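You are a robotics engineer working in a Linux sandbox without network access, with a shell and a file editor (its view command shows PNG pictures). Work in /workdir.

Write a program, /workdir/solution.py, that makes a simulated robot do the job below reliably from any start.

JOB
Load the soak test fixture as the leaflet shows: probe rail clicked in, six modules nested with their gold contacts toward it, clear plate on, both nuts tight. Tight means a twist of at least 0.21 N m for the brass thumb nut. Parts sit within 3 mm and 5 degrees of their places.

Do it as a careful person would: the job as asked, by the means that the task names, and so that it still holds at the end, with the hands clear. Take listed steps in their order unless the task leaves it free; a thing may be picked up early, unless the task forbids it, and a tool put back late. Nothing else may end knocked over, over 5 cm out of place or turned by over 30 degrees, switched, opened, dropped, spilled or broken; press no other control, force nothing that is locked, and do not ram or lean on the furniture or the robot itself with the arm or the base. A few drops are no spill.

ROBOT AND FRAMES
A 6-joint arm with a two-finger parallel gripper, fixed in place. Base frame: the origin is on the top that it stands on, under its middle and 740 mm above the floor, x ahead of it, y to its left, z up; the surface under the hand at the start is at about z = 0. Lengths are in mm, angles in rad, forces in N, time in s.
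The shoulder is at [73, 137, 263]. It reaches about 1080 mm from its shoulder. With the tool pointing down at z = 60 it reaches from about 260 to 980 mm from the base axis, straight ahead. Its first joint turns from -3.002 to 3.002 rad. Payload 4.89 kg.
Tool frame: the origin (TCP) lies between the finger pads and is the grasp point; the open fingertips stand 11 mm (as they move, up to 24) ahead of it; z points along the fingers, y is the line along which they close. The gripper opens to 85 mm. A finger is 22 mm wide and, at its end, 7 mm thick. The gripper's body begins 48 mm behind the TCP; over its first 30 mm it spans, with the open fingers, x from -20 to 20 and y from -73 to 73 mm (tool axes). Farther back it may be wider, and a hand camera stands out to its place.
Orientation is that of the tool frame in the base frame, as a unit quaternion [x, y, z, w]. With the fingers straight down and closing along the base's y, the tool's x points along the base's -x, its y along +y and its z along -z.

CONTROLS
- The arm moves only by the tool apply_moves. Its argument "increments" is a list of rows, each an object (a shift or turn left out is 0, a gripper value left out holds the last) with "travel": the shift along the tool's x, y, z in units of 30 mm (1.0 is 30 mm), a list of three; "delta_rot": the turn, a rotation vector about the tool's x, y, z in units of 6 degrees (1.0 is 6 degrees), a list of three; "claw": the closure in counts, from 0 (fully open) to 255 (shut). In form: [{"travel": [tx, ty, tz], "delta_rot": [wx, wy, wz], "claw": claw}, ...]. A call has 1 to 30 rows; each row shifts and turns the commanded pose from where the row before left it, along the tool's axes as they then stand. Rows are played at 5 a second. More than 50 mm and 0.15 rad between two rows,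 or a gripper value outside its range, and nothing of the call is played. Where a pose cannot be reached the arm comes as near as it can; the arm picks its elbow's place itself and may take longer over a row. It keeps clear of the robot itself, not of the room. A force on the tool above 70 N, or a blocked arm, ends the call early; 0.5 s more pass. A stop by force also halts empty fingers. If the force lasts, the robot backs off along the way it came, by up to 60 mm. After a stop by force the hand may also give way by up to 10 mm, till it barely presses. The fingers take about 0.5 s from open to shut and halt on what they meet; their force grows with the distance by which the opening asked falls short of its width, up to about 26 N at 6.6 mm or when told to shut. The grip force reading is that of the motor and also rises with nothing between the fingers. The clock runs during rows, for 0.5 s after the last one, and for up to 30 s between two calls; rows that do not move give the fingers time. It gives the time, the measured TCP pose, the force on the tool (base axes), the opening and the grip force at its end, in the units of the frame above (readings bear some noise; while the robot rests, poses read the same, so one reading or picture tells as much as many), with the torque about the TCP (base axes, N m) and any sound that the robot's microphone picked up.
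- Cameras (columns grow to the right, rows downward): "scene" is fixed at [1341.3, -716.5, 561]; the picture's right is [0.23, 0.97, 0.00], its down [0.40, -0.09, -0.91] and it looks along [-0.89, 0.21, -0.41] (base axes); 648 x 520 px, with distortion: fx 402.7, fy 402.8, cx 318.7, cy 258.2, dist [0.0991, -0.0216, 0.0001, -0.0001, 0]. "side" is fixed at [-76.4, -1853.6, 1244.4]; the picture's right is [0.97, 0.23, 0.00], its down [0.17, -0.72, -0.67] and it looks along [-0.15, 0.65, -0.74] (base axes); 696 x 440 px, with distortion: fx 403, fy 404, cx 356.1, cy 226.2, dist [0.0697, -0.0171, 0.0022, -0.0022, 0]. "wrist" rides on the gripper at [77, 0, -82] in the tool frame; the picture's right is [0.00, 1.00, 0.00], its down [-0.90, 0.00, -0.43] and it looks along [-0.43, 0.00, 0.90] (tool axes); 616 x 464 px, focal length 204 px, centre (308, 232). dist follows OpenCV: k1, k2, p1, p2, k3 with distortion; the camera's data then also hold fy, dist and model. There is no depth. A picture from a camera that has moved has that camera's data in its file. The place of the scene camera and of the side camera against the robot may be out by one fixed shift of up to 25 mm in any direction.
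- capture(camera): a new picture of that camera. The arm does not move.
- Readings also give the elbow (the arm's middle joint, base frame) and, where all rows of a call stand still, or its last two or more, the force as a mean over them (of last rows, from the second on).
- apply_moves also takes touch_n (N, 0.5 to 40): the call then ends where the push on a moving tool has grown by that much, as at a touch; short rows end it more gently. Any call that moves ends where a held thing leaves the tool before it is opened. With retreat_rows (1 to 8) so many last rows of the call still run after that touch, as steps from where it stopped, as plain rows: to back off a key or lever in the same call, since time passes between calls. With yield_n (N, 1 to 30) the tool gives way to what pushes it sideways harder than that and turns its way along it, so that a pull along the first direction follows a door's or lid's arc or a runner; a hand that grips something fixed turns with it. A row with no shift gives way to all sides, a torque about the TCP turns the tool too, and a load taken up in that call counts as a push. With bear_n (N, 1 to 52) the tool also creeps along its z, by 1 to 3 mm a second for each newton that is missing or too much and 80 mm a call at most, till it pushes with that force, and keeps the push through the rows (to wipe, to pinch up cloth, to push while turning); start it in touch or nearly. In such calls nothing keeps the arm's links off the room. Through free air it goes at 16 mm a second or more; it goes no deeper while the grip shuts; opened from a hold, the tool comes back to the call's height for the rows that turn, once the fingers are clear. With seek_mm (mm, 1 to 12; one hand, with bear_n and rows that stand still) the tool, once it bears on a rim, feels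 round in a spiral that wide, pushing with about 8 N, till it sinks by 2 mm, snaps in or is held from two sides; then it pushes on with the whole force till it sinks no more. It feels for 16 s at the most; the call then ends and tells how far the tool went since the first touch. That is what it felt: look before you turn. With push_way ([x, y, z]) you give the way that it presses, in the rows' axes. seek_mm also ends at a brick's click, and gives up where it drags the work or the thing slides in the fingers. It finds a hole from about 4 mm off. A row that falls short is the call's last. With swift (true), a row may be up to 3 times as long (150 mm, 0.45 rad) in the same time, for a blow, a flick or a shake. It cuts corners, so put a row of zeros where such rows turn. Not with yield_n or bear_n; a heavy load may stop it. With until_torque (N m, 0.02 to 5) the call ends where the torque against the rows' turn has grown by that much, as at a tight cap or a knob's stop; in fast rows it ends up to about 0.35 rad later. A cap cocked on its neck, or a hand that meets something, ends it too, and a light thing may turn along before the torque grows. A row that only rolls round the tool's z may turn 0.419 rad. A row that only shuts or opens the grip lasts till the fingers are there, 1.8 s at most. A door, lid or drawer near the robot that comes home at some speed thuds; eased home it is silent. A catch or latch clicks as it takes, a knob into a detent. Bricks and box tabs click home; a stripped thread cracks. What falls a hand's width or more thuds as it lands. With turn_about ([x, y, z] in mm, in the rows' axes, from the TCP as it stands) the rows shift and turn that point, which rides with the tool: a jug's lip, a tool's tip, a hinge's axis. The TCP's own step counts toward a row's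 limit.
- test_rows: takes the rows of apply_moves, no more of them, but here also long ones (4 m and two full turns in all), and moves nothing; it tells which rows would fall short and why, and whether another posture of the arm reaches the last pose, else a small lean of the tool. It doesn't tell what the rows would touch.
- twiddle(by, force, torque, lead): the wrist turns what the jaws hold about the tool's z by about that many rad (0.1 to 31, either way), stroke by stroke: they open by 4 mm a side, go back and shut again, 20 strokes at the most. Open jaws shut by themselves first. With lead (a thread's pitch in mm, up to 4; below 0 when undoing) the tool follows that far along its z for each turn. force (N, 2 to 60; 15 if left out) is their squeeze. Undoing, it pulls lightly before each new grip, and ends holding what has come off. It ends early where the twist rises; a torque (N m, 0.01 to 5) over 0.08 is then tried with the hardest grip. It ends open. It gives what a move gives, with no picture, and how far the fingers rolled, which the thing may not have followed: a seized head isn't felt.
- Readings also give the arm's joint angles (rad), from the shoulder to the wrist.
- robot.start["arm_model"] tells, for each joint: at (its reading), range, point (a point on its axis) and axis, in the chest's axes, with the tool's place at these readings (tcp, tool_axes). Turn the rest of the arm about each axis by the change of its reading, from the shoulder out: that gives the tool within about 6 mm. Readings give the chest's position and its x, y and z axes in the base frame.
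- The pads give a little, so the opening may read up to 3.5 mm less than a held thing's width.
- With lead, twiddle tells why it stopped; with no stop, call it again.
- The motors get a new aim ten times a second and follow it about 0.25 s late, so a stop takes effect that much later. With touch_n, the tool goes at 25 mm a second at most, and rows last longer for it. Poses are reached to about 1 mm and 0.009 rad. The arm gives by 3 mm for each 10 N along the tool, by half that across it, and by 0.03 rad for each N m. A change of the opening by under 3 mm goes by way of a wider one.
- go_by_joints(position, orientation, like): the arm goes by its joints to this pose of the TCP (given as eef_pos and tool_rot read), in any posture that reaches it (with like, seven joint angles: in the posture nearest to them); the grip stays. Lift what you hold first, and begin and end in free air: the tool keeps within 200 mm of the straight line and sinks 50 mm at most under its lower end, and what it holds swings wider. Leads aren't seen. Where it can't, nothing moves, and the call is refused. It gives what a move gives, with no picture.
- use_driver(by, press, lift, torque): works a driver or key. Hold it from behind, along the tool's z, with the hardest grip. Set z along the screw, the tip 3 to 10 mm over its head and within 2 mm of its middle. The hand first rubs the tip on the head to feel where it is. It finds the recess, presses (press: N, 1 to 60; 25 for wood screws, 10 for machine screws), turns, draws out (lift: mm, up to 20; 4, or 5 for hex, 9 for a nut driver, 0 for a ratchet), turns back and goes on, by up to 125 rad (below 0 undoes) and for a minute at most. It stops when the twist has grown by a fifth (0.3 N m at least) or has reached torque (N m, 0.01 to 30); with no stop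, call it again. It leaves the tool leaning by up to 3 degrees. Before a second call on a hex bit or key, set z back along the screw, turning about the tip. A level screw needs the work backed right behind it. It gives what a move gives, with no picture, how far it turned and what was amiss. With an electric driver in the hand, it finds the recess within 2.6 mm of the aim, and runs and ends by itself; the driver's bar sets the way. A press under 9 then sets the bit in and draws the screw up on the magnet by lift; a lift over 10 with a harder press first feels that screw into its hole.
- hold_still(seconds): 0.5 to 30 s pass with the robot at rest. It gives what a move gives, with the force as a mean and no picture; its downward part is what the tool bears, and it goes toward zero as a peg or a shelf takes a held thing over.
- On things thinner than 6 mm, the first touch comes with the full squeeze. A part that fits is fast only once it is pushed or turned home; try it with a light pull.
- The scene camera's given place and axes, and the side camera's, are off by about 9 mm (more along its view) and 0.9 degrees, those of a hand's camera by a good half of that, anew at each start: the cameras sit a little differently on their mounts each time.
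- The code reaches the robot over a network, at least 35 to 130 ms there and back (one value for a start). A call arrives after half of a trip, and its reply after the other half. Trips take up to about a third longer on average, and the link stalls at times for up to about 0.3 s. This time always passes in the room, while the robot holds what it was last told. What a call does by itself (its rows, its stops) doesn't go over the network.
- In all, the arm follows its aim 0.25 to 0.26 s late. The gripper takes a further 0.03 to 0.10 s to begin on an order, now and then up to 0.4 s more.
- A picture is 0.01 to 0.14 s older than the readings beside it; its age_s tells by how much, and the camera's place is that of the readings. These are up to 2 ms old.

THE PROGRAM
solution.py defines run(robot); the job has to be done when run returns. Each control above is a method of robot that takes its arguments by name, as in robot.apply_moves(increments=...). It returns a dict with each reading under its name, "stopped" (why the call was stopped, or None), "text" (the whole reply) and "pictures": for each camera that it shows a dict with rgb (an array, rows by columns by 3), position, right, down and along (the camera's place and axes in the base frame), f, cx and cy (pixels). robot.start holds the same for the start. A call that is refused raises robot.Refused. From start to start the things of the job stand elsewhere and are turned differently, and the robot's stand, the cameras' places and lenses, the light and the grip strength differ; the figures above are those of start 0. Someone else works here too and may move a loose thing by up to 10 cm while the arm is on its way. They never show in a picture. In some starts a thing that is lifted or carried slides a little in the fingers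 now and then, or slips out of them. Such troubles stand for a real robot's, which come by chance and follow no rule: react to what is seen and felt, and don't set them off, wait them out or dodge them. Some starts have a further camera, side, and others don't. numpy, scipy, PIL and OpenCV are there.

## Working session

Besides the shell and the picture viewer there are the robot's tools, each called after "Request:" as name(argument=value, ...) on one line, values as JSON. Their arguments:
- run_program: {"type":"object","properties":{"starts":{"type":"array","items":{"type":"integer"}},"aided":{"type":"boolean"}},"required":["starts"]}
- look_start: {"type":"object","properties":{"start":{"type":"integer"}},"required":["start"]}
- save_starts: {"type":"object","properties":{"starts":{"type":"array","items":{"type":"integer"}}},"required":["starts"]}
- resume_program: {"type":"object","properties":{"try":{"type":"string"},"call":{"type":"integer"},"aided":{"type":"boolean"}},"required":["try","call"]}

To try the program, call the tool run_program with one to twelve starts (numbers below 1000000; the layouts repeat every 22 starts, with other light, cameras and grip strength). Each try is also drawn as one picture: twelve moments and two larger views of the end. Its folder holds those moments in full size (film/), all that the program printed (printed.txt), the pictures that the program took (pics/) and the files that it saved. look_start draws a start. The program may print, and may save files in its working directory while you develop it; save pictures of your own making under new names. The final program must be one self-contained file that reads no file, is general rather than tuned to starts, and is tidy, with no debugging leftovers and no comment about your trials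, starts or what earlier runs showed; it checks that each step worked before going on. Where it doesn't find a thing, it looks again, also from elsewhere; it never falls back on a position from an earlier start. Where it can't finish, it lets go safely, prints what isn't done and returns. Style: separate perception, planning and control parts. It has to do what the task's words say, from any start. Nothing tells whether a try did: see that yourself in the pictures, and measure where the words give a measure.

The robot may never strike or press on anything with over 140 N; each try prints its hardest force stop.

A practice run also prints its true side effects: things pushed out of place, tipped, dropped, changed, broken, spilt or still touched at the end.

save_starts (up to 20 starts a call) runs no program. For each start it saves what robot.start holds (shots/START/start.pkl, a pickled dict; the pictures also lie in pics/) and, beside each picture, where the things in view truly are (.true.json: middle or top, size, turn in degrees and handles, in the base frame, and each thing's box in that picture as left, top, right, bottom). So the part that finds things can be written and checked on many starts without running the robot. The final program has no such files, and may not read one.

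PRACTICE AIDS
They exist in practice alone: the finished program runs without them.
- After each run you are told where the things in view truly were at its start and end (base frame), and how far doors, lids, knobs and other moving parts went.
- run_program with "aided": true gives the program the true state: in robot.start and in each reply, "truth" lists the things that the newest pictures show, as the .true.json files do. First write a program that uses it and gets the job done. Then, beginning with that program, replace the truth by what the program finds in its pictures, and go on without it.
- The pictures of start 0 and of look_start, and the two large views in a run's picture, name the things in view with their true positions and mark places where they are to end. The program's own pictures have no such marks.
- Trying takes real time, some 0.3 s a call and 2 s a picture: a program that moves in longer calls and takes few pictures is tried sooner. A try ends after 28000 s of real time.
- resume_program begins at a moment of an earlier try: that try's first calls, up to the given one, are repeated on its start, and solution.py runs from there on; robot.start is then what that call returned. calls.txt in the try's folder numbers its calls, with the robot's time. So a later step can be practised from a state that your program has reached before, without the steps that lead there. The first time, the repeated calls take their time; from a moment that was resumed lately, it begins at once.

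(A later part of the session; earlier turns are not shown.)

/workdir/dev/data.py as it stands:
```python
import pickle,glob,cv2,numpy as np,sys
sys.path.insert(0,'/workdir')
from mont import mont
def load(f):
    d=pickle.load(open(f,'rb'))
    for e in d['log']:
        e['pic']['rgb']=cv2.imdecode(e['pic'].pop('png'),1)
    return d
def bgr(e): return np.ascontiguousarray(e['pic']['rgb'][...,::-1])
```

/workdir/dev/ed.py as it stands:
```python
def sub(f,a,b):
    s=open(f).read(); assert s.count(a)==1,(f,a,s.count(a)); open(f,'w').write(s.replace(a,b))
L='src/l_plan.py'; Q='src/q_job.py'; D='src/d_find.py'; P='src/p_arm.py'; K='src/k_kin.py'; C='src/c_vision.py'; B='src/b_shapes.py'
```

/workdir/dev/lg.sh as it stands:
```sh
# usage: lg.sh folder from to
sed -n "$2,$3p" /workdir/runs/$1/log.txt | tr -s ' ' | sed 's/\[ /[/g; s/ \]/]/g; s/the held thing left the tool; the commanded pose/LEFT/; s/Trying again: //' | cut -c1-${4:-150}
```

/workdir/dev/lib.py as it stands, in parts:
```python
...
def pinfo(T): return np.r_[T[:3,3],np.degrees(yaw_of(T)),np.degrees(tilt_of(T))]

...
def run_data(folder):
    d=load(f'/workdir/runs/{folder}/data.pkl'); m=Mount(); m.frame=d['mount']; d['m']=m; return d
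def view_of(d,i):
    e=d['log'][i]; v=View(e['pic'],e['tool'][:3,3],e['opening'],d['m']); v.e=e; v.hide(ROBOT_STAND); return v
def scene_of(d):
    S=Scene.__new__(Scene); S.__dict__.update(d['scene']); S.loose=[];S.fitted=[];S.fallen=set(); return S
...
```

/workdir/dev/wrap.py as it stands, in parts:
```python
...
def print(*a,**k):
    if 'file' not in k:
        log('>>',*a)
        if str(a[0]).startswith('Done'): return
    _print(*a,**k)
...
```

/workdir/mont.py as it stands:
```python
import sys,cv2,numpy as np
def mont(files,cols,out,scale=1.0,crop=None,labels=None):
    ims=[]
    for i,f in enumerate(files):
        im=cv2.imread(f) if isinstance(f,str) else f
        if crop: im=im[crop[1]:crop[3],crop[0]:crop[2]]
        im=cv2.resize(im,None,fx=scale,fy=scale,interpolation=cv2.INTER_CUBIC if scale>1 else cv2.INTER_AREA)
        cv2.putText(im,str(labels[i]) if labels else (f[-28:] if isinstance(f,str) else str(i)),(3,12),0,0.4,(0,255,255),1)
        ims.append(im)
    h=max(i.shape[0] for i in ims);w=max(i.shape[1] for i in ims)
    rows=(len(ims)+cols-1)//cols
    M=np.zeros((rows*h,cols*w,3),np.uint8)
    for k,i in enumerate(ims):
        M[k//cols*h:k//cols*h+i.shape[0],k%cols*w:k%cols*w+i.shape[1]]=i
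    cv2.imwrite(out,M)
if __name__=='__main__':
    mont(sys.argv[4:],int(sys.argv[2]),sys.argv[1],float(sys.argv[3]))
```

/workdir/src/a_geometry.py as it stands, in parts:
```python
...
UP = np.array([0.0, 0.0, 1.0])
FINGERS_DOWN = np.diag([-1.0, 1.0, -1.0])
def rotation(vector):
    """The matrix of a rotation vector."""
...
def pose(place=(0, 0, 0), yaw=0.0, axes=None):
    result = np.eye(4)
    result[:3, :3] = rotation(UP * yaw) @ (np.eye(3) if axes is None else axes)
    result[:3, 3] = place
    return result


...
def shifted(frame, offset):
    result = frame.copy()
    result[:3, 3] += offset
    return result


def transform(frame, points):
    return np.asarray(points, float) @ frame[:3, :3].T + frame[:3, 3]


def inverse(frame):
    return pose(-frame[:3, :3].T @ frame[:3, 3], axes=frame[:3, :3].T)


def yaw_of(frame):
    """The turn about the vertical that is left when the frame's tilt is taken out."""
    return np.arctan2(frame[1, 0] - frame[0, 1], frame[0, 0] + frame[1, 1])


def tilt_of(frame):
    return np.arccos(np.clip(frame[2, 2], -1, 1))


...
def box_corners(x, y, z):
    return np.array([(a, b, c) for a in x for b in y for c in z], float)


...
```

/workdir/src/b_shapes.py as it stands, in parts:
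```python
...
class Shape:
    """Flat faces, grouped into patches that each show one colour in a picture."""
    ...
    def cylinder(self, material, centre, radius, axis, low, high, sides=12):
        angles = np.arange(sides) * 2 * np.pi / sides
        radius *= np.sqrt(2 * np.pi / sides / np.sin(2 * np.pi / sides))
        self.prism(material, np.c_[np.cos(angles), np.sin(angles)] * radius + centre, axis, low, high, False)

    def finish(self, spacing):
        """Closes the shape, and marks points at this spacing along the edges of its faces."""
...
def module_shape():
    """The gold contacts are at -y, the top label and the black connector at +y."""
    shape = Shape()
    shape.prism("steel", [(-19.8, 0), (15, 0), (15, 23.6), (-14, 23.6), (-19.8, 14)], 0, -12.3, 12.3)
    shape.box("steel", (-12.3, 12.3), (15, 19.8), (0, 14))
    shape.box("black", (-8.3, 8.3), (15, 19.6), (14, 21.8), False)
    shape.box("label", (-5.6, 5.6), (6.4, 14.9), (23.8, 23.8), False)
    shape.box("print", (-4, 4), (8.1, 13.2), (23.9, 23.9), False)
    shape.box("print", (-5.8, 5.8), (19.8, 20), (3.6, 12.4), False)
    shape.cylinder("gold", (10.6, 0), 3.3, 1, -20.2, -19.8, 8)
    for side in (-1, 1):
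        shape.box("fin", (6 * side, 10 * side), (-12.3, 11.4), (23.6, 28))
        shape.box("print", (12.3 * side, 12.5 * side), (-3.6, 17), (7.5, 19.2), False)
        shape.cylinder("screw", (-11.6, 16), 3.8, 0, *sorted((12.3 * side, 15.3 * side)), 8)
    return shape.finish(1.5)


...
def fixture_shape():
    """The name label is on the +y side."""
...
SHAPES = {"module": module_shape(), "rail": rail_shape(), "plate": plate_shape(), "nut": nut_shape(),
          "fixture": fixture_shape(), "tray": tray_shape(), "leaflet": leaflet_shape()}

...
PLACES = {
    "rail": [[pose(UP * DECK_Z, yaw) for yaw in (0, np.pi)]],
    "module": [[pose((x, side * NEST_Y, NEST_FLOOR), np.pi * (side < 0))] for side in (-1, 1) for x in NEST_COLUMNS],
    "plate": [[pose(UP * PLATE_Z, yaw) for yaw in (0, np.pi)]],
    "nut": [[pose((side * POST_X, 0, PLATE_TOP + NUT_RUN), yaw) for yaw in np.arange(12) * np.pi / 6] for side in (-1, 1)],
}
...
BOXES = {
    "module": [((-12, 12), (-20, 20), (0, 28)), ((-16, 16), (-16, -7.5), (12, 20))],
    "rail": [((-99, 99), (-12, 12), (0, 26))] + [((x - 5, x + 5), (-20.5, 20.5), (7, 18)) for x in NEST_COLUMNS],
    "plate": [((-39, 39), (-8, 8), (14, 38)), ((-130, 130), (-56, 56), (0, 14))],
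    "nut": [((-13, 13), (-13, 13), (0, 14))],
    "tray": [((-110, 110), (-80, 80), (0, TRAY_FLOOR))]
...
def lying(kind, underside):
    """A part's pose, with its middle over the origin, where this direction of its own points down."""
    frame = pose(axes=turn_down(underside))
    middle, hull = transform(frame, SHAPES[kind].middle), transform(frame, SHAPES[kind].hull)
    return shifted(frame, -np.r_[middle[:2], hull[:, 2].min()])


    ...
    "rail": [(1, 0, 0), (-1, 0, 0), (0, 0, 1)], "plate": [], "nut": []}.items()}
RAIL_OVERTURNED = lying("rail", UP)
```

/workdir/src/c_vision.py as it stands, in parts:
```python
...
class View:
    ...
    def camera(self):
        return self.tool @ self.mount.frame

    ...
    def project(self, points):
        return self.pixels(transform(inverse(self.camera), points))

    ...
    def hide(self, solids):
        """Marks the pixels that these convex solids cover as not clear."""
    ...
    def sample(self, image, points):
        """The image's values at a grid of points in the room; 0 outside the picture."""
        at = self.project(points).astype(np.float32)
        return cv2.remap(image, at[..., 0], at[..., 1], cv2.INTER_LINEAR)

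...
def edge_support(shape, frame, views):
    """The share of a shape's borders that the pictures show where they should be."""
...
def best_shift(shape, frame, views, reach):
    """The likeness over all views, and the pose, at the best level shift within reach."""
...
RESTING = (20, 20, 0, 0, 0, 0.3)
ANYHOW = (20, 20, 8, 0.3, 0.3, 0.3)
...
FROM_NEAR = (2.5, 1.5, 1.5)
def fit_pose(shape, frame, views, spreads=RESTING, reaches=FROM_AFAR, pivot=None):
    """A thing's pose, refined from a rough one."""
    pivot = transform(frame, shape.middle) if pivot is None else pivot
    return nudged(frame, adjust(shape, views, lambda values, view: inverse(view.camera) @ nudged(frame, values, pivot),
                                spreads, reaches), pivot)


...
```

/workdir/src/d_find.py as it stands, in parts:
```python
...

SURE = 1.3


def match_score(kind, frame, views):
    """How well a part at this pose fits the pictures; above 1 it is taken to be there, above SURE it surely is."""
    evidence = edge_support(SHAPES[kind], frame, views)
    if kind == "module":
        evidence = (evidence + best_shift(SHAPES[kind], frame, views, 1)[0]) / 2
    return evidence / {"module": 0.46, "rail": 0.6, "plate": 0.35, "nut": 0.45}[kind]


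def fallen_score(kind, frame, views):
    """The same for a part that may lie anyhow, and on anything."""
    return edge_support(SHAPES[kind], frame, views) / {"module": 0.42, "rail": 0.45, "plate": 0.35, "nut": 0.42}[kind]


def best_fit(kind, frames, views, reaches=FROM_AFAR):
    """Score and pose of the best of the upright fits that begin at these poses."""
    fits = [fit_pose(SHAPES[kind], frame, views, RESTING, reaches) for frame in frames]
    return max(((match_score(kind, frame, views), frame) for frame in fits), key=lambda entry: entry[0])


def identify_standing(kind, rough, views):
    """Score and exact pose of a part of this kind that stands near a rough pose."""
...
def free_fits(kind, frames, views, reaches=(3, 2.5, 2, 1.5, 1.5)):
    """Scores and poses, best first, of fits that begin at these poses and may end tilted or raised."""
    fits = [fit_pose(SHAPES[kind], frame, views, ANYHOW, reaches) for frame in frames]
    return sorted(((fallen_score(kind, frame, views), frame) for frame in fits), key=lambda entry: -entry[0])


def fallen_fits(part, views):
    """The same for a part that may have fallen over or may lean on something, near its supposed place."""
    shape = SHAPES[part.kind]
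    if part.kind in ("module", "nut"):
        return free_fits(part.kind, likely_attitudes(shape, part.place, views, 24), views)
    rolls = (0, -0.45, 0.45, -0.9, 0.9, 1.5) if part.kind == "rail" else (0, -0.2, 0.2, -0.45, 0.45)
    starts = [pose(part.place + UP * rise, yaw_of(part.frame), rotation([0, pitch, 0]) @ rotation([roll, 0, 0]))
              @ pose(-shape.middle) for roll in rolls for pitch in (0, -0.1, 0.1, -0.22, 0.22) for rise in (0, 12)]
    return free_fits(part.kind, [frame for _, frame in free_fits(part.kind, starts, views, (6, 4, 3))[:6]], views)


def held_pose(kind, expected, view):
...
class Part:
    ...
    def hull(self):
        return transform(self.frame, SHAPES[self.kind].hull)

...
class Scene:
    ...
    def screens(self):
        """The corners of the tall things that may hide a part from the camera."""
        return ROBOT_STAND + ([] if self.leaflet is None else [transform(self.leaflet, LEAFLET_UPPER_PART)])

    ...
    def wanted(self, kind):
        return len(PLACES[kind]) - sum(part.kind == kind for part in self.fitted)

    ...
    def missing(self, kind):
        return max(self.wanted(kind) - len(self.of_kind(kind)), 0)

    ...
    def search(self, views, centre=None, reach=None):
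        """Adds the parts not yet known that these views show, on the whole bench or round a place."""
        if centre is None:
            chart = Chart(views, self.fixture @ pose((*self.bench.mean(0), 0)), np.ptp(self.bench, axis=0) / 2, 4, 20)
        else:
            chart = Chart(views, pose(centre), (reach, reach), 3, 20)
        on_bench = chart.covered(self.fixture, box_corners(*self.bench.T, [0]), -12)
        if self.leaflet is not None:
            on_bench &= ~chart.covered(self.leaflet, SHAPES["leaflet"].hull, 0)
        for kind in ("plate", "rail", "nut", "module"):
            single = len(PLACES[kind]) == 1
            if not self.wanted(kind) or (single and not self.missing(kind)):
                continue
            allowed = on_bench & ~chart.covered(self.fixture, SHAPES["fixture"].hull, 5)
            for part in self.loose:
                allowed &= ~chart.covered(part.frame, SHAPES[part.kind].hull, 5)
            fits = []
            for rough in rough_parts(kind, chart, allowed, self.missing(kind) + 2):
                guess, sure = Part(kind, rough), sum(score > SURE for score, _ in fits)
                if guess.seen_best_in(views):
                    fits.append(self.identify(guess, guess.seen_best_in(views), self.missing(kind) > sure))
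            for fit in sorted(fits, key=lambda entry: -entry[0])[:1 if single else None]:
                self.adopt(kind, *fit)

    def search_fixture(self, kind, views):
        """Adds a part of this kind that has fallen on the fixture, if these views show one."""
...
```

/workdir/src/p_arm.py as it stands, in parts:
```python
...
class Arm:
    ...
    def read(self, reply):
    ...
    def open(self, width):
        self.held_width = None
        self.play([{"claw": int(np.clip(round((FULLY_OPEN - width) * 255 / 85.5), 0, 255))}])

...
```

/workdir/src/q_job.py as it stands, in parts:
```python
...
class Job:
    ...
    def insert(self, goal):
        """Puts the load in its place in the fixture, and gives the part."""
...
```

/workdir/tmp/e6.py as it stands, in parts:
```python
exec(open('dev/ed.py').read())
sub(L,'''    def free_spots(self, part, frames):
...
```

```bash
cd /workdir; cp -r src tmp/src_ctx5; export OMP_NUM_THREADS=1 OPENBLAS_NUM_THREADS=1; bash dev/lg.sh 033_start67 1 12 170; bash dev/lg.sh 033_start68 1 12 170; cat > tmp/n1.py <<'E'
import sys; sys.path.insert(0,'/workdir/dev')
from lib import *
d=run_data('033_start69')
F=d['scene']['fixture']
for i in (127,128,129,130,133,143,150,153,165):
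    e=d['log'][i]
    print(i,e['tag'],[(transform(inverse(F),t['centre']).round(1).tolist(),t['tilt'],t['size']) for t in e['truth'] if 'nut' in t['name']])
E
python tmp/n1.py; grep -l "DROP nut" runs/*/log.txt
```

```text
[76|16] fixture [479.7 -274.9 0. -0.2 0.] mount [-1.8 2.8 -13. 0.2 -0.1 0.4] bench [-600. -406. 600. 394.] leaflet [499.5 -487.5 0. -0.2 0.] tray [802.2 -341.6 0. 5.2 0.]
[76|16] found p[134. -270.] r[306. -394.] n[456. -170.] n[520. -378.] m[844. -386.] m[536. -445.] m[580. -107.] m[941. -387.] m[792. -118.] m[660. -119.]
[90|18] CHOOSE rail [306.2 -394.1 0. 165.5 0.] final lean [0. 0.] open 44.0 TRUTH d[-0.8 -0.1 0.] dyaw -0.5 tilt 0
[95|19] hover shows 1.00 sup 0.94 [-0.1 -0.3 0.] 
[101|19] grip 23.8 32.4 F [0.2 0.3 0.7] 
[107|19] DROP rail at [43.1 2.2 131.2] [8. 0.1 0.] 25.0
[108|19] >> practice drop.
[121|22] fallen [-51.4 -237.4 16.6 0.8 85.2] TRUTH d[-79.8 -180.2 -19.3] dyaw 24.6 tilt 81 missing 0
[167|28] CHOOSE module [536.7 -444.2 0. 32.6 0.] RELOCATE [569.3 -431.2 0. -102.4 0.] lean [0. 0.] open 44.0 TRUTH d[0.8 -0.3 0.] dyaw -0.4 tilt 0
[187|29] hover shows 1.00 sup 0.70 [-0.1 -0.1 1.2] 
[197|29] grip 25.3 32.6 F [-0.3 0.6 2.] 
[199|29] ! LEFT [531.8, -437.4, 64.2] 0.0 
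[75|16] fixture [479.8 -274.6 0. 0. 0.] mount [-4.8 -2.1 -0.3 -0.3 -0.2 -0.3] bench [-594. -406. 606. 394.] leaflet [471.9 -487.3 0. -0.1 0.] tray [763. -329.7 0. 0. 0.]
[75|16] found p[129. -267.] r[169. -387.] n[541. -109.] n[755. -470.] m[801. -372.] m[673. -331.] m[686. -440.] m[602. -94.] m[964. -289.] m[726. -119.]
[89|18] CHOOSE rail [169.1 -386.2 0. 3. 0.] final lean [0. 0.] open 44.0 TRUTH d[0.1 0.8 0.] dyaw -0.0 tilt 0
[96|19] hover shows 1.00 sup 0.90 [0.4 -0.2 -0.] 
[102|19] grip 24.3 31.3 F [0.1 -0.1 1.] 
[109|19] DROP rail at [8.3 -20.8 148.9] [-4.3 -7.8 0.] 0.1
[110|19] >> practice drop.
[129|22] fallen [131.8 -201.1 15.4 1.7 57.1] TRUTH d[84.7 -210.6 -12.5] dyaw -33.3 tilt 100 missing 0
[170|28] >> the rail is not where it was.
[208|32] >> there is no way to take the rail.
[235|36] >> there is no way to take the rail.
[270|40] >> there is no way to take the rail.
127 ['find_fallen'] [([293.5, -199.6, 7.0], 0, [28.0, 28.0, 14.0]), ([-125.1, -33.5, 65.0], 180, [28.0, 28.0, 14.0])]
128 ['find_fallen'] [([293.5, -199.6, 7.0], 0, [28.0, 28.0, 14.0]), ([-125.1, -33.5, 65.0], 180, [28.0, 28.0, 14.0])]
129 ['find_fallen', 'search_fixture'] [([293.5, -199.6, 7.0], 0, [28.0, 28.0, 14.0]), ([-125.1, -33.5, 65.0], 180, [28.0, 28.0, 14.0])]
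130 ['find_fallen', 'search_fixture'] [([293.5, -199.6, 7.0], 0, [28.0, 28.0, 14.0]), ([-125.1, -33.5, 65.0], 180, [28.0, 28.0, 14.0])]
133 ['inspect'] [([293.5, -199.6, 7.0], 0, [28.0, 28.0, 14.0]), ([-125.1, -33.5, 65.0], 180, [28.0, 28.0, 14.0])]
143 ['search_fixture'] [([-116.0, 0.4, 65.0], 0, [28.0, 28.0, 14.0]), ([-230.0, -27.3, 7.0], 180, [28.0, 28.0, 14.0])]
150 ['inspect'] [([-116.0, 0.4, 65.0], 0, [28.0, 28.0, 14.0]), ([-230.0, -27.3, 7.0], 180, [28.0, 28.0, 14.0])]
153 ['inspect'] [([-116.0, 0.4, 65.0], 0, [28.0, 28.0, 14.0]), ([-230.0, -27.3, 7.0], 180, [28.0, 28.0, 14.0])]
165 ['measure_load'] [([-116.0, 0.4, 65.0], 0, [28.0, 28.0, 14.0]), ([-190.2, -74.4, 27.0], 174, [28.0, 28.0, 14.0])]
runs/033_start69/log.txt
```

```bash
cd /workdir; export OMP_NUM_THREADS=1 OPENBLAS_NUM_THREADS=1; cat > tmp/n2.py <<'E'
import sys; sys.path.insert(0,'/workdir/dev')
from lib import *
d=run_data('033_start69')
F=d['scene']['fixture']
ims=[]
for i in (127,128,129,130,131,132,150,151,152,153,154,155):
    v=view_of(d,i); t=[t for t in v.e['truth'] if 'nut' in t['name'] and t['tilt']>90]
    if not t: continue
    c=v.project(np.array([t[0]['centre']]))[0]
    im=cv2.getRectSubPix(v.rgb,(60,60),tuple(map(float,c)))[...,::-1]
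    g=cv2.getRectSubPix(v.maps['gold'],(60,60),tuple(map(float,c)))
    im=cv2.resize(im,None,fx=4,fy=4,interpolation=cv2.INTER_CUBIC).clip(0,255).astype(np.uint8)
    im[:60,:60]=(g[...,None]*255).astype(np.uint8)
    ims.append(im)
mont(ims,6,'tmp/a.png')
E
python tmp/n2.py
```

```text
(no output)
```

View /workdir/tmp/a.png

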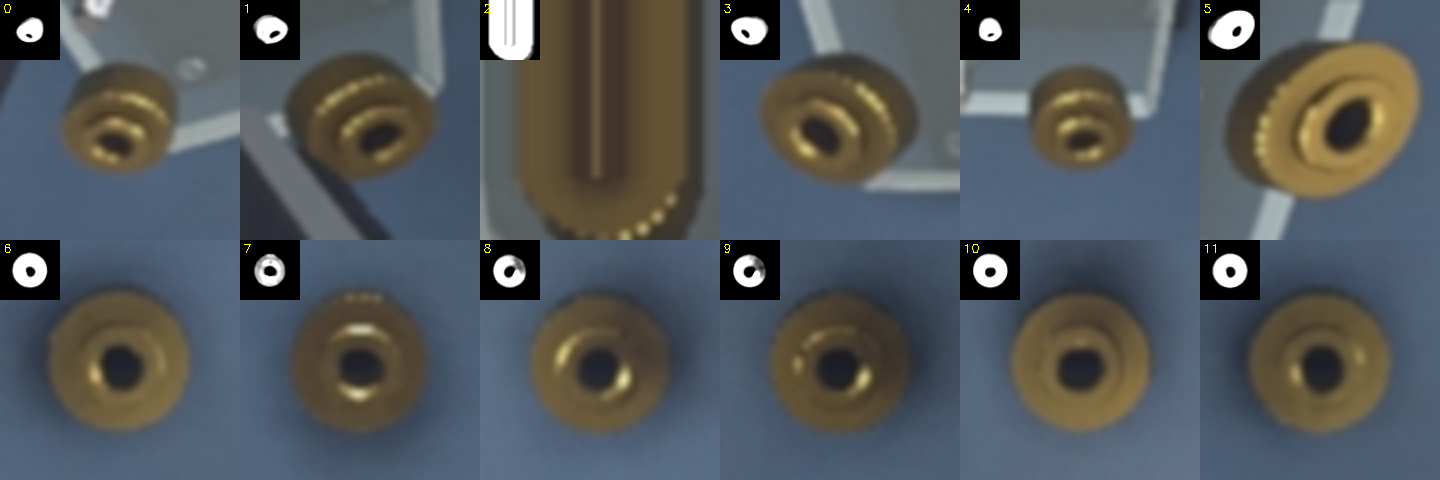

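```bash
cd /workdir; export OMP_NUM_THREADS=1 OPENBLAS_NUM_THREADS=1; cat > tmp/n3.py <<'E'
import sys; sys.path.insert(0,'/workdir/dev')
from lib import *
def nut(hr=8,hh=2.5):
    s=Shape()
    s.cylinder("screw",(0,0),14,2,hh+.1,13.9,20)
    for z in (14,hh): s.cylinder("gold",(0,0),14,2,z-.05,z+.05,20)
    s.cylinder("screw",(0,0),hr,2,0.1,hh,16)
    s.cylinder("hole",(0,0),4.5,2,0,14.1)
    return s.finish(1.5)
def hub(hr,hh):
    s=Shape(); s.cylinder("gold",(0,0),hr,2,0,hh,16); return s.finish(1.5)
d=run_data('033_start69')
groups=[(127,128,130,131,132),(150,151,152,153),(154,155,156,157),(158,159,160,161)]
for g in groups:
    V=[view_of(d,i) for i in g]; t=[t for t in V[0].e['truth'] if 'nut' in t['name'] and t['tilt']>90][0]
    f=pose(np.array(t['centre'])+UP*7,axes=FINGERS_DOWN)
    for hh in (2,2.5,3,4):
        s=nut(8,hh); f2=fit_pose(s,f,V,(5,5,3,0,0,0),FROM_NEAR)
        print(g[0],hh,(f2-f)[:3,3],round(edge_support(s,f2,V),2),[round(edge_support(hub(r,hh),f2,V),2) for r in (7,7.5,8,8.5,9)])
E
python tmp/n3.py
```

```text
127 2 [ 0.03 -0.03 -1.18] 0.56 [np.float32(0.37), np.float32(0.34), np.float32(0.28), np.float32(0.26), np.float32(0.17)]
127 2.5 [ 0.01 -0.02 -0.77] 0.57 [np.float32(0.36), np.float32(0.36), np.float32(0.31), np.float32(0.25), np.float32(0.15)]
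127 3 [ 0.02 -0.03 -0.32] 0.59 [np.float32(0.34), np.float32(0.35), np.float32(0.31), np.float32(0.21), np.float32(0.11)]
127 4 [-0.07 -0.13  0.46] 0.53 [np.float32(0.34), np.float32(0.32), np.float32(0.24), np.float32(0.17), np.float32(0.13)]
150 2 [ 0.09  0.16 -0.91] 0.55 [np.float32(0.35), np.float32(0.34), np.float32(0.46), np.float32(0.35), np.float32(0.2)]
150 2.5 [ 0.05  0.16 -0.54] 0.55 [np.float32(0.32), np.float32(0.32), np.float32(0.43), np.float32(0.36), np.float32(0.24)]
150 3 [-0.01  0.17 -0.24] 0.57 [np.float32(0.31), np.float32(0.34), np.float32(0.4), np.float32(0.32), np.float32(0.25)]
150 4 [-0.07  0.17  0.64] 0.56 [np.float32(0.29), np.float32(0.34), np.float32(0.35), np.float32(0.33), np.float32(0.22)]
154 2 [ 0.13  0.18 -0.65] 0.59 [np.float32(0.3), np.float32(0.36), np.float32(0.41), np.float32(0.29), np.float32(0.16)]
154 2.5 [ 0.13  0.17 -0.28] 0.6 [np.float32(0.3), np.float32(0.35), np.float32(0.4), np.float32(0.26), np.float32(0.17)]
154 3 [0.09 0.16 0.16] 0.6 [np.float32(0.26), np.float32(0.35), np.float32(0.38), np.float32(0.26), np.float32(0.19)]
154 4 [0.05 0.16 1.03] 0.6 [np.float32(0.21), np.float32(0.35), np.float32(0.35), np.float32(0.24), np.float32(0.16)]
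158 2 [ 0.19 -0.07 -0.62] 0.6 [np.float32(0.32), np.float32(0.45), np.float32(0.43), np.float32(0.26), np.float32(0.23)]
158 2.5 [ 0.21 -0.05 -0.42] 0.59 [np.float32(0.31), np.float32(0.45), np.float32(0.39), np.float32(0.27), np.float32(0.26)]
158 3 [ 0.2  -0.03 -0.11] 0.6 [np.float32(0.33), np.float32(0.42), np.float32(0.37), np.float32(0.29), np.float32(0.26)]
158 4 [0.14 0.08 0.64] 0.6 [np.float32(0.33), np.float32(0.39), np.float32(0.33), np.float32(0.29), np.float32(0.28)]
```

```bash
cd /workdir; export OMP_NUM_THREADS=1 OPENBLAS_NUM_THREADS=1; cat > tmp/n4.py <<'E'
import sys; sys.path.insert(0,'/workdir/dev')
from lib import *
import os
def nut(hr=8,hh=3):
    s=Shape()
    s.cylinder("screw",(0,0),14,2,hh+.1,13.9,20)
    for z in (14,hh): s.cylinder("gold",(0,0),14,2,z-.05,z+.05,20)
    s.cylinder("gold",(0,0),hr,2,0.1,hh,16)
    s.cylinder("hole",(0,0),4.5,2,-.1,14.1)
    return s.finish(1.5)
def hub(hr,hh):
    s=Shape(); s.cylinder("gold",(0,0),hr,2,0,hh,16); return s.finish(1.5)
N=nut(); H=hub(8,3); TW=pose((0,0,17),axes=FINGERS_DOWN)
def report(tag,V,f):
    a=fit_pose(N,f,V,ANYHOW,FROM_NEAR); b=fit_pose(N,a@TW,V,ANYHOW,FROM_NEAR)
    print(tag,'old %.2f'%edge_support(SHAPES['nut'],fit_pose(SHAPES['nut'],f,V,RESTING,FROM_NEAR),V),'true %.2f hub %.2f | twin %.2f hub %.2f'%(edge_support(N,a,V),edge_support(H,a,V),edge_support(N,b,V),edge_support(H,b,V)),'dz %.1f tilt %.1f'%(a[2,3]-f[2,3],np.degrees(tilt_of(a))))
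d=run_data('033_start69')
for g in [(127,128,130,131,132),(150,151,152,153),(154,155,156,157),(158,159,160,161)]:
    V=[view_of(d,i) for i in g]; t=[t for t in V[0].e['truth'] if 'nut' in t['name'] and t['tilt']>90][0]
    report('DOWN',V,pose(np.array(t['centre'])+UP*7,axes=FINGERS_DOWN))
for f in sorted(glob.glob('runs/0[23][07]_*'))[:22]:
    if not os.path.exists(f+'/data.pkl'): continue
    d=run_data(f.split('/')[1])
    for i,e in enumerate(d['log']):
        if e.get('kind')=='nut' and e['tag']==['pick']:
            V=[view_of(d,j) for j in (i-2,i-1)]
            report(f[5:],V,e['frame']); break
E
python tmp/n4.py
```

```text
DOWN old 0.12 true 0.64 hub 0.30 | twin 0.56 hub 0.21 dz -0.4 tilt 178.6
DOWN old 0.28 true 0.69 hub 0.43 | twin 0.66 hub 0.19 dz -0.7 tilt 175.7
DOWN old 0.23 true 0.76 hub 0.37 | twin 0.71 hub 0.12 dz -0.3 tilt 174.5
DOWN old 0.35 true 0.73 hub 0.31 | twin 0.68 hub 0.16 dz -0.3 tilt 175.6
027_start44 old 0.71 true 0.76 hub 0.10 | twin 0.72 hub 0.00 dz -0.3 tilt 4.7
027_start47 old 0.69 true 0.74 hub 0.11 | twin 0.66 hub 0.00 dz 0.4 tilt 5.3
027_start48 old 0.68 true 0.76 hub 0.11 | twin 0.65 hub 0.01 dz 0.8 tilt 5.4
027_start49 old 0.68 true 0.72 hub 0.10 | twin 0.67 hub 0.00 dz -0.2 tilt 5.8
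027_start50 old 0.69 true 0.73 hub 0.09 | twin 0.68 hub 0.00 dz -0.2 tilt 3.2
027_start52 old 0.73 true 0.79 hub 0.06 | twin 0.77 hub 0.00 dz -0.1 tilt 4.8
027_start53 old 0.57 true 0.67 hub 0.05 | twin 0.65 hub 0.00 dz -1.0 tilt 6.0
027_start54 old 0.67 true 0.70 hub 0.09 | twin 0.66 hub 0.01 dz 0.3 tilt 6.3
027_start56 old 0.71 true 0.77 hub 0.09 | twin 0.69 hub 0.00 dz 0.6 tilt 5.8
027_start57 old 0.71 true 0.77 hub 0.10 | twin 0.72 hub 0.00 dz -0.1 tilt 6.0
027_start63 old 0.64 true 0.69 hub 0.09 | twin 0.63 hub 0.00 dz -0.3 tilt 5.5
030_start39 old 0.61 true 0.67 hub 0.07 | twin 0.66 hub 0.00 dz 0.2 tilt 4.4
030_start40 old 0.69 true 0.73 hub 0.09 | twin 0.66 hub 0.00 dz -0.3 tilt 5.6
030_start42 old 0.67 true 0.76 hub 0.09 | twin 0.68 hub 0.00 dz 0.6 tilt 6.7
030_start45 old 0.63 true 0.70 hub 0.11 | twin 0.62 hub 0.00 dz -0.0 tilt 5.0
030_start46 old 0.68 true 0.72 hub 0.11 | twin 0.66 hub 0.00 dz -0.1 tilt 4.3
```

```bash
cd /workdir; export OMP_NUM_THREADS=1 OPENBLAS_NUM_THREADS=1; cat > tmp/e1.py <<'E'
exec(open('dev/ed.py').read())
sub(B,'''    shape = Shape()
    shape.cylinder("screw", (0, 0), 14, 2, 0, 13.9, 20)
    shape.cylinder("gold", (0, 0), 14, 2, 14, 14, 20)
    shape.cylinder("hole", (0, 0), 4.5, 2, 14.1, 14.1)
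    return shape.finish(1.5)
''','''    """A knurled disc on a short hub."""
    shape = Shape()
    shape.cylinder("gold", (0, 0), 8, 2, 0, 3, 16)
    shape.cylinder("screw", (0, 0), 14, 2, 3.1, 13.9, 20)
    for z in (3, 13.9):
        shape.cylinder("gold", (0, 0), 14, 2, z, z + 0.1, 20)
    shape.cylinder("hole", (0, 0), 4.5, 2, -0.1, 14.1)
    return shape.finish(1.5)


def hub_shape():
    shape = Shape()
    shape.cylinder("gold", (0, 0), 8, 2, 0, 3, 16)
    return shape.finish(1.5)
''')
sub(B,'''          "fixture": fixture_shape(), "tray"''','''          "hub": hub_shape(), "fixture": fixture_shape(), "tray"''')
sub(B,'''RAIL_OVERTURNED = lying("rail", UP)''','''RAIL_OVERTURNED, NUT_OVERTURNED = lying("rail", UP), shifted(lying("nut", UP), 3 * UP)''')
sub(D,'''    fits = [fit_pose(SHAPES[kind], frame, views, ANYHOW, reaches) for frame in frames]
    return sorted''','''    fits = [fit_pose(SHAPES[kind], frame, views, ANYHOW, reaches) for frame in frames]
    if kind == "nut":
        fits = [max((fit, fit @ NUT_OVERTURNED), key=lambda frame: edge_support(SHAPES["hub"], frame, views)) for fit in fits]
    return sorted''')
E
python tmp/e1.py; cat > tmp/r1.py <<'E'
import sys; sys.path.insert(0,'/workdir/dev')
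from lib import *
def colour(kind,frame,views):
    c={'rail':'white','plate':'red'}[kind]
    (x0,x1),_,(z0,z1)=BOXES[kind][0]
    axis=transform(frame,box_corners(np.linspace(x0+4,x1-4,12),[0],[(z0+z1)/2]))[None]
    return sum(v.sample(v.maps[c]*v.clear,axis).sum() for v in views)/(sum(v.sample(v.clear,axis).sum() for v in views)+1e-3)
for f,ids,kind in (('033_start67',(19,20,21),'rail'),('033_start68',(19,20,21),'rail'),('033_start71',(96,97,98),'plate')):
    d=run_data(f); S=scene_of(d); S.fallen={kind}; V=[view_of(d,i) for i in ids]
    for v in V: v.hide(S.screens())
    t=[t for v in V for t in v.e['truth'] if kind in t['name']][0]; print(f,[v.e['tag'] for v in V],t['centre'],t['yaw'],t['tilt'])
    ident=S.identify
    def spy(part,views,m):
        t0=time.time(); s,fr=ident(part,views,m); print('  from',part.place,round(np.degrees(yaw_of(part.frame))),'->',round(s,2),pinfo(fr),'err',Part(kind,fr).place-t['centre'],'col %.2f'%colour(kind,fr,views),len(views),'%.1fs'%(time.time()-t0)); return s,fr
    S.identify=spy
    S.fitted=[Part(k,pose((0,0,-500))) for k in PLACES if k!=kind for _ in PLACES[k]]
    c=np.mean([v.camera[:3,3] for v in V],0)*[1,1,0]
    S.search(V,c,210); print(' fixture'); S.loose=[]; S.search_fixture(kind,V)
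E
python tmp/r1.py
```

```text
033_start67 [['find_fallen'], ['find_fallen'], ['find_fallen']] [508.0, -319.0, 37.0] -24.0 81
  from [ 605.77 -487.72   13.  ] 0 -> 1.16 [ 605.09 -487.13    6.22  -10.55   59.27] err [  96.96 -179.3   -24.14] col 0.99 3 5.7s
  from [ 584.77 -358.72   13.  ] 149 -> 1.19 [ 573.89 -362.47   41.45  153.91   99.62] err [ 71.17 -31.8    2.28] col 0.64 3 6.7s
  from [ 338.77 -484.72   13.  ] 167 -> 1.06 [ 334.59 -506.69   24.32 -178.26   86.15] err [-172.22 -174.77  -11.8 ] col 0.99 3 5.6s
 fixture
  from [ 508.58 -318.01   31.  ] 155 -> 2.09 [ 502.28 -330.48   39.25  153.87   99.69] err [-0.43  0.19  0.06] col 0.91 3 6.5s
033_start68 [['find_fallen'], ['find_fallen'], ['find_fallen']] [527.0, -276.0, 35.0] -145.0 100
  from [ 627.23 -203.25   13.  ] 36 -> 1.01 [ 607.   -235.25   32.5    35.86   78.37] err [72.7  51.19  0.12] col 0.57 2 4.1s
  from [ 621.23 -485.25   13.  ] 0 -> 1.1 [ 612.51 -476.48   14.37    1.15   56.63] err [  85.51 -211.33  -13.47] col 1.00 2 3.7s
  from [ 519.23 -485.25   13.  ] 0 -> 1.04 [ 526.63 -492.11   -4.16    1.24   41.9 ] err [  -0.45 -224.8   -29.48] col 0.98 2 4.6s
 fixture
  from [ 532.81 -272.6    31.  ] 36 -> 2.04 [ 519.64 -265.16   38.89   33.73  101.57] err [-0.11  0.37  1.28] col 0.88 3 5.8s
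033_start71 [['find_fallen'], ['find_fallen'], ['find_fallen']] [285.0, -263.0, 55.0] 177.0 19
  from [ 284.33 -259.47   22.  ] 0 -> 0.91 [ 293.14 -261.27   22.64   -1.77   11.95] err [  3.68   0.82 -10.84] col 0.51 3 9.7s
  from [ 242.33 -259.47   22.  ] 0 -> 1.02 [ 234.53 -260.74   18.4    -2.93   19.03] err [-57.63   2.59 -15.81] col 0.19 3 10.1s
  from [ 332.33 -262.47   22.  ] 0 -> 0.58 [ 330.43 -260.8    24.16   -1.18   12.27] err [41.6  -0.49 -9.34] col 0.29 3 9.4s
 fixture
  from [ 329.17 -260.9    40.  ] 0 -> 0.68 [ 326.29 -263.29   33.76   -1.64    9.73] err [37.6  -0.78  0.45] col 0.28 3 10.5s
  from [ 329.17 -263.9    54.  ] 0 -> 0.85 [ 328.26 -264.25   46.85   -1.94   16.96] err [36.85 -1.52 12.89] col 0.27 3 10.4s
  from [ 329.17 -263.9    68.  ] 0 -> 0.93 [ 327.45 -264.96   48.64   -2.39   17.94] err [35.68 -2.06 14.57] col 0.31 3 10.4s
```

```bash
cd /workdir; export OMP_NUM_THREADS=1 OPENBLAS_NUM_THREADS=1; cat > tmp/r2.py <<'E'
import sys; sys.path.insert(0,'/workdir/dev')
from lib import *
import os
def colour(kind,frame,views):
    c={'rail':'white','plate':'red'}[kind]
    (x0,x1),_,(z0,z1)=BOXES[kind][0]
    axis=transform(frame,box_corners(np.linspace(x0+4,x1-4,12),[0],[(z0+z1)/2]))[None]
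    return sum(v.sample(v.maps[c]*v.clear,axis).sum() for v in views)/(sum(v.sample(v.clear,axis).sum() for v in views)+1e-3)
R={'rail':[],'plate':[]}
for f in sorted(glob.glob('runs/02[7-9]_*')+glob.glob('runs/03*')):
    if not os.path.exists(f+'/data.pkl'): continue
    d=run_data(f.split('/')[1])
    for kind in R:
      for i,e in enumerate(d['log']):
        if e.get('kind')==kind and e['tag']==['pick']:
            V=[view_of(d,j) for j in (i-2,i-1)]; fr=e['frame']; al=fit_pose(SHAPES[kind],fr@pose((60,0,0)),V,reaches=FROM_NEAR)
            R[kind].append((colour(kind,fr,V),edge_support(SHAPES[kind],fr,V),colour(kind,al,V),edge_support(SHAPES[kind],al,V))); break
for k,v in R.items():
    v=np.array(v); print(k,len(v)); print(np.percentile(v,[0,10,50,90,100],axis=0).T)
E
python tmp/r2.py
```

```text
rail 37
[[0.82 0.91 0.97 0.99 1.  ]
 [0.81 0.88 0.94 0.96 0.97]
 [0.67 0.72 0.75 0.79 0.93]
 [0.37 0.42 0.48 0.53 0.71]]
plate 22
[[0.82 0.97 1.   1.   1.  ]
 [0.56 0.65 0.7  0.75 0.76]
 [0.21 0.21 0.25 0.25 0.25]
 [0.28 0.36 0.38 0.44 0.48]]
```

```bash
cd /workdir; export OMP_NUM_THREADS=1 OPENBLAS_NUM_THREADS=1; cat > tmp/e2.py <<'E'
exec(open('dev/ed.py').read())
s=open(D).read()
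a=s.index('SURE = 1.3'); b=s.index('def best_fit(')
s=s[:a]+'''SURE = 1.3


def handle_redness(frame, views):
    """How red the pictures are where a plate at this pose has its handle."""
    handle = transform(frame, box_corners(np.linspace(-35, 35, 12), [0], [26]))[None]
    red = sum(view.sample(view.maps["red"] * view.clear, handle).sum() for view in views)
    return red / (sum(view.sample(view.clear, handle).sum() for view in views) + 1e-3)


def match_score(kind, frame, views):
    """How well a part at this pose fits the pictures; above 1 it is taken to be there, above SURE it surely is."""
    score = edge_support(SHAPES[kind], frame, views) / {"module": 0.42, "rail": 0.6, "plate": 0.35, "nut": 0.45}[kind]
    return score * min(1.0, handle_redness(frame, views) / 0.75) if kind == "plate" else score


def standing_score(kind, frame, views):
    """The same for a part on the bench, where a module's tones and outline count too."""
    score = match_score(kind, frame, views)
    return 0.456 * score + 1.087 * best_shift(SHAPES[kind], frame, views, 1)[0] if kind == "module" else score


'''+s[b:]
s=s.replace('return max(((match_score(kind, frame, views), frame)','return max(((standing_score(kind, frame, views), frame)').replace('fallen_score(','match_score(')
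open(D,'w').write(s)
sub(D,'''    rolls = (0, -0.45, 0.45, -0.9, 0.9, 1.5) if part.kind == "rail" else (0, -0.2, 0.2, -0.45, 0.45)
    starts = [pose(part.place + UP * rise, yaw_of(part.frame), rotation([0, pitch, 0]) @ rotation([roll, 0, 0]))
              @ pose(-shape.middle) for roll in rolls for pitch in (0, -0.1, 0.1, -0.22, 0.22) for rise in (0, 12)]
''','''    rolls = (0, -0.45, 0.45, -0.9, 0.9, 1.5) if part.kind == "rail" else (0, -0.2, 0.2, -0.45, 0.45)
    starts, floor = [], part.hull[:, 2].min()
    for roll, pitch in itertools.product(rolls, np.arange(-3, 4) * 0.11):
        frame = pose(part.place, yaw_of(part.frame), rotation([0, pitch, 0]) @ rotation([roll, 0, 0])) @ pose(-shape.middle)
        starts.append(shifted(frame, UP * (floor - transform(frame, shape.hull)[:, 2].min())))
''')
sub(D,'''            if not self.wanted(kind) or (single and not self.missing(kind)):
                continue
''','''            if not self.wanted(kind) or (single and not self.missing(kind)):
                continue
''')
E
python tmp/e2.py; python tmp/r1.py
```

```text
033_start67 [['find_fallen'], ['find_fallen'], ['find_fallen']] [508.0, -319.0, 37.0] -24.0 81
  from [ 605.77 -487.72   13.  ] 0 -> 0.83 [ 604.44 -477.6    24.5    12.09   64.81] err [  96.61 -170.36   -6.96] col 0.99 3 4.4s
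  from [ 584.77 -358.72   13.  ] 149 -> 0.89 [ 578.26 -364.41   41.39  154.11   99.64] err [ 75.54 -33.73   2.21] col 0.60 3 5.0s
  from [ 338.77 -484.72   13.  ] 167 -> 0.8 [ 344.68 -478.27   29.12  174.41   57.15] err [-163.47 -170.18   -0.83] col 0.97 3 4.0s
 fixture
  from [ 508.58 -318.01   31.  ] 155 -> 1.57 [ 502.28 -330.48   39.25  153.87   99.69] err [-0.43  0.19  0.06] col 0.91 3 4.9s
033_start68 [['find_fallen'], ['find_fallen'], ['find_fallen']] [527.0, -276.0, 35.0] -145.0 100
  from [ 627.23 -203.25   13.  ] 36 -> 0.68 [ 627.83 -220.52   32.25   35.83   78.01] err [93.55 65.9  -0.05] col 0.52 2 3.3s
  from [ 621.23 -485.25   13.  ] 0 -> 0.84 [ 611.29 -474.75   16.6     1.8    57.56] err [  84.31 -209.72  -11.43] col 1.00 2 3.2s
  from [ 519.23 -485.25   13.  ] 0 -> 0.78 [ 522.01 -475.72   15.15    1.7    57.74] err [  -4.97 -210.72  -12.91] col 0.99 2 3.5s
 fixture
  from [ 532.81 -272.6    31.  ] 36 -> 1.54 [ 534.13 -286.11   33.67   35.62   78.43] err [-0.11  0.37  1.27] col 0.88 3 4.5s
033_start71 [['find_fallen'], ['find_fallen'], ['find_fallen']] [285.0, -263.0, 55.0] 177.0 19
  from [ 284.33 -259.47   22.  ] 0 -> 1.64 [ 291.04 -263.62   37.74   -2.9    18.95] err [-1.1  -0.29  3.54] col 0.68 3 8.4s
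  from [ 242.33 -259.47   22.  ] 0 -> 0.15 [ 240.18 -258.72    0.     -0.75    0.  ] err [-44.82   4.28 -33.  ] col 0.31 3 0.2s
  from [ 332.33 -262.47   22.  ] 0 -> 0.19 [ 333.36 -259.86    0.     -0.69    0.  ] err [ 48.36   3.14 -33.  ] col 0.37 3 0.2s
 fixture
  from [ 329.17 -260.9    40.  ] 0 -> 0.31 [ 327.98 -264.47   47.3    -2.08   17.2 ] err [36.47 -1.7  13.32] col 0.28 3 8.3s
  from [ 329.17 -263.9    54.  ] 0 -> 0.32 [ 333.73 -265.65   58.55   -2.38   20.9 ] err [40.97 -3.85 24.1 ] col 0.30 3 8.0s
  from [ 329.17 -263.9    68.  ] 0 -> 0.27 [ 325.09 -264.66   43.9    -1.37    4.5 ] err [38.37 -1.76 10.83] col 0.31 3 8.1s
```

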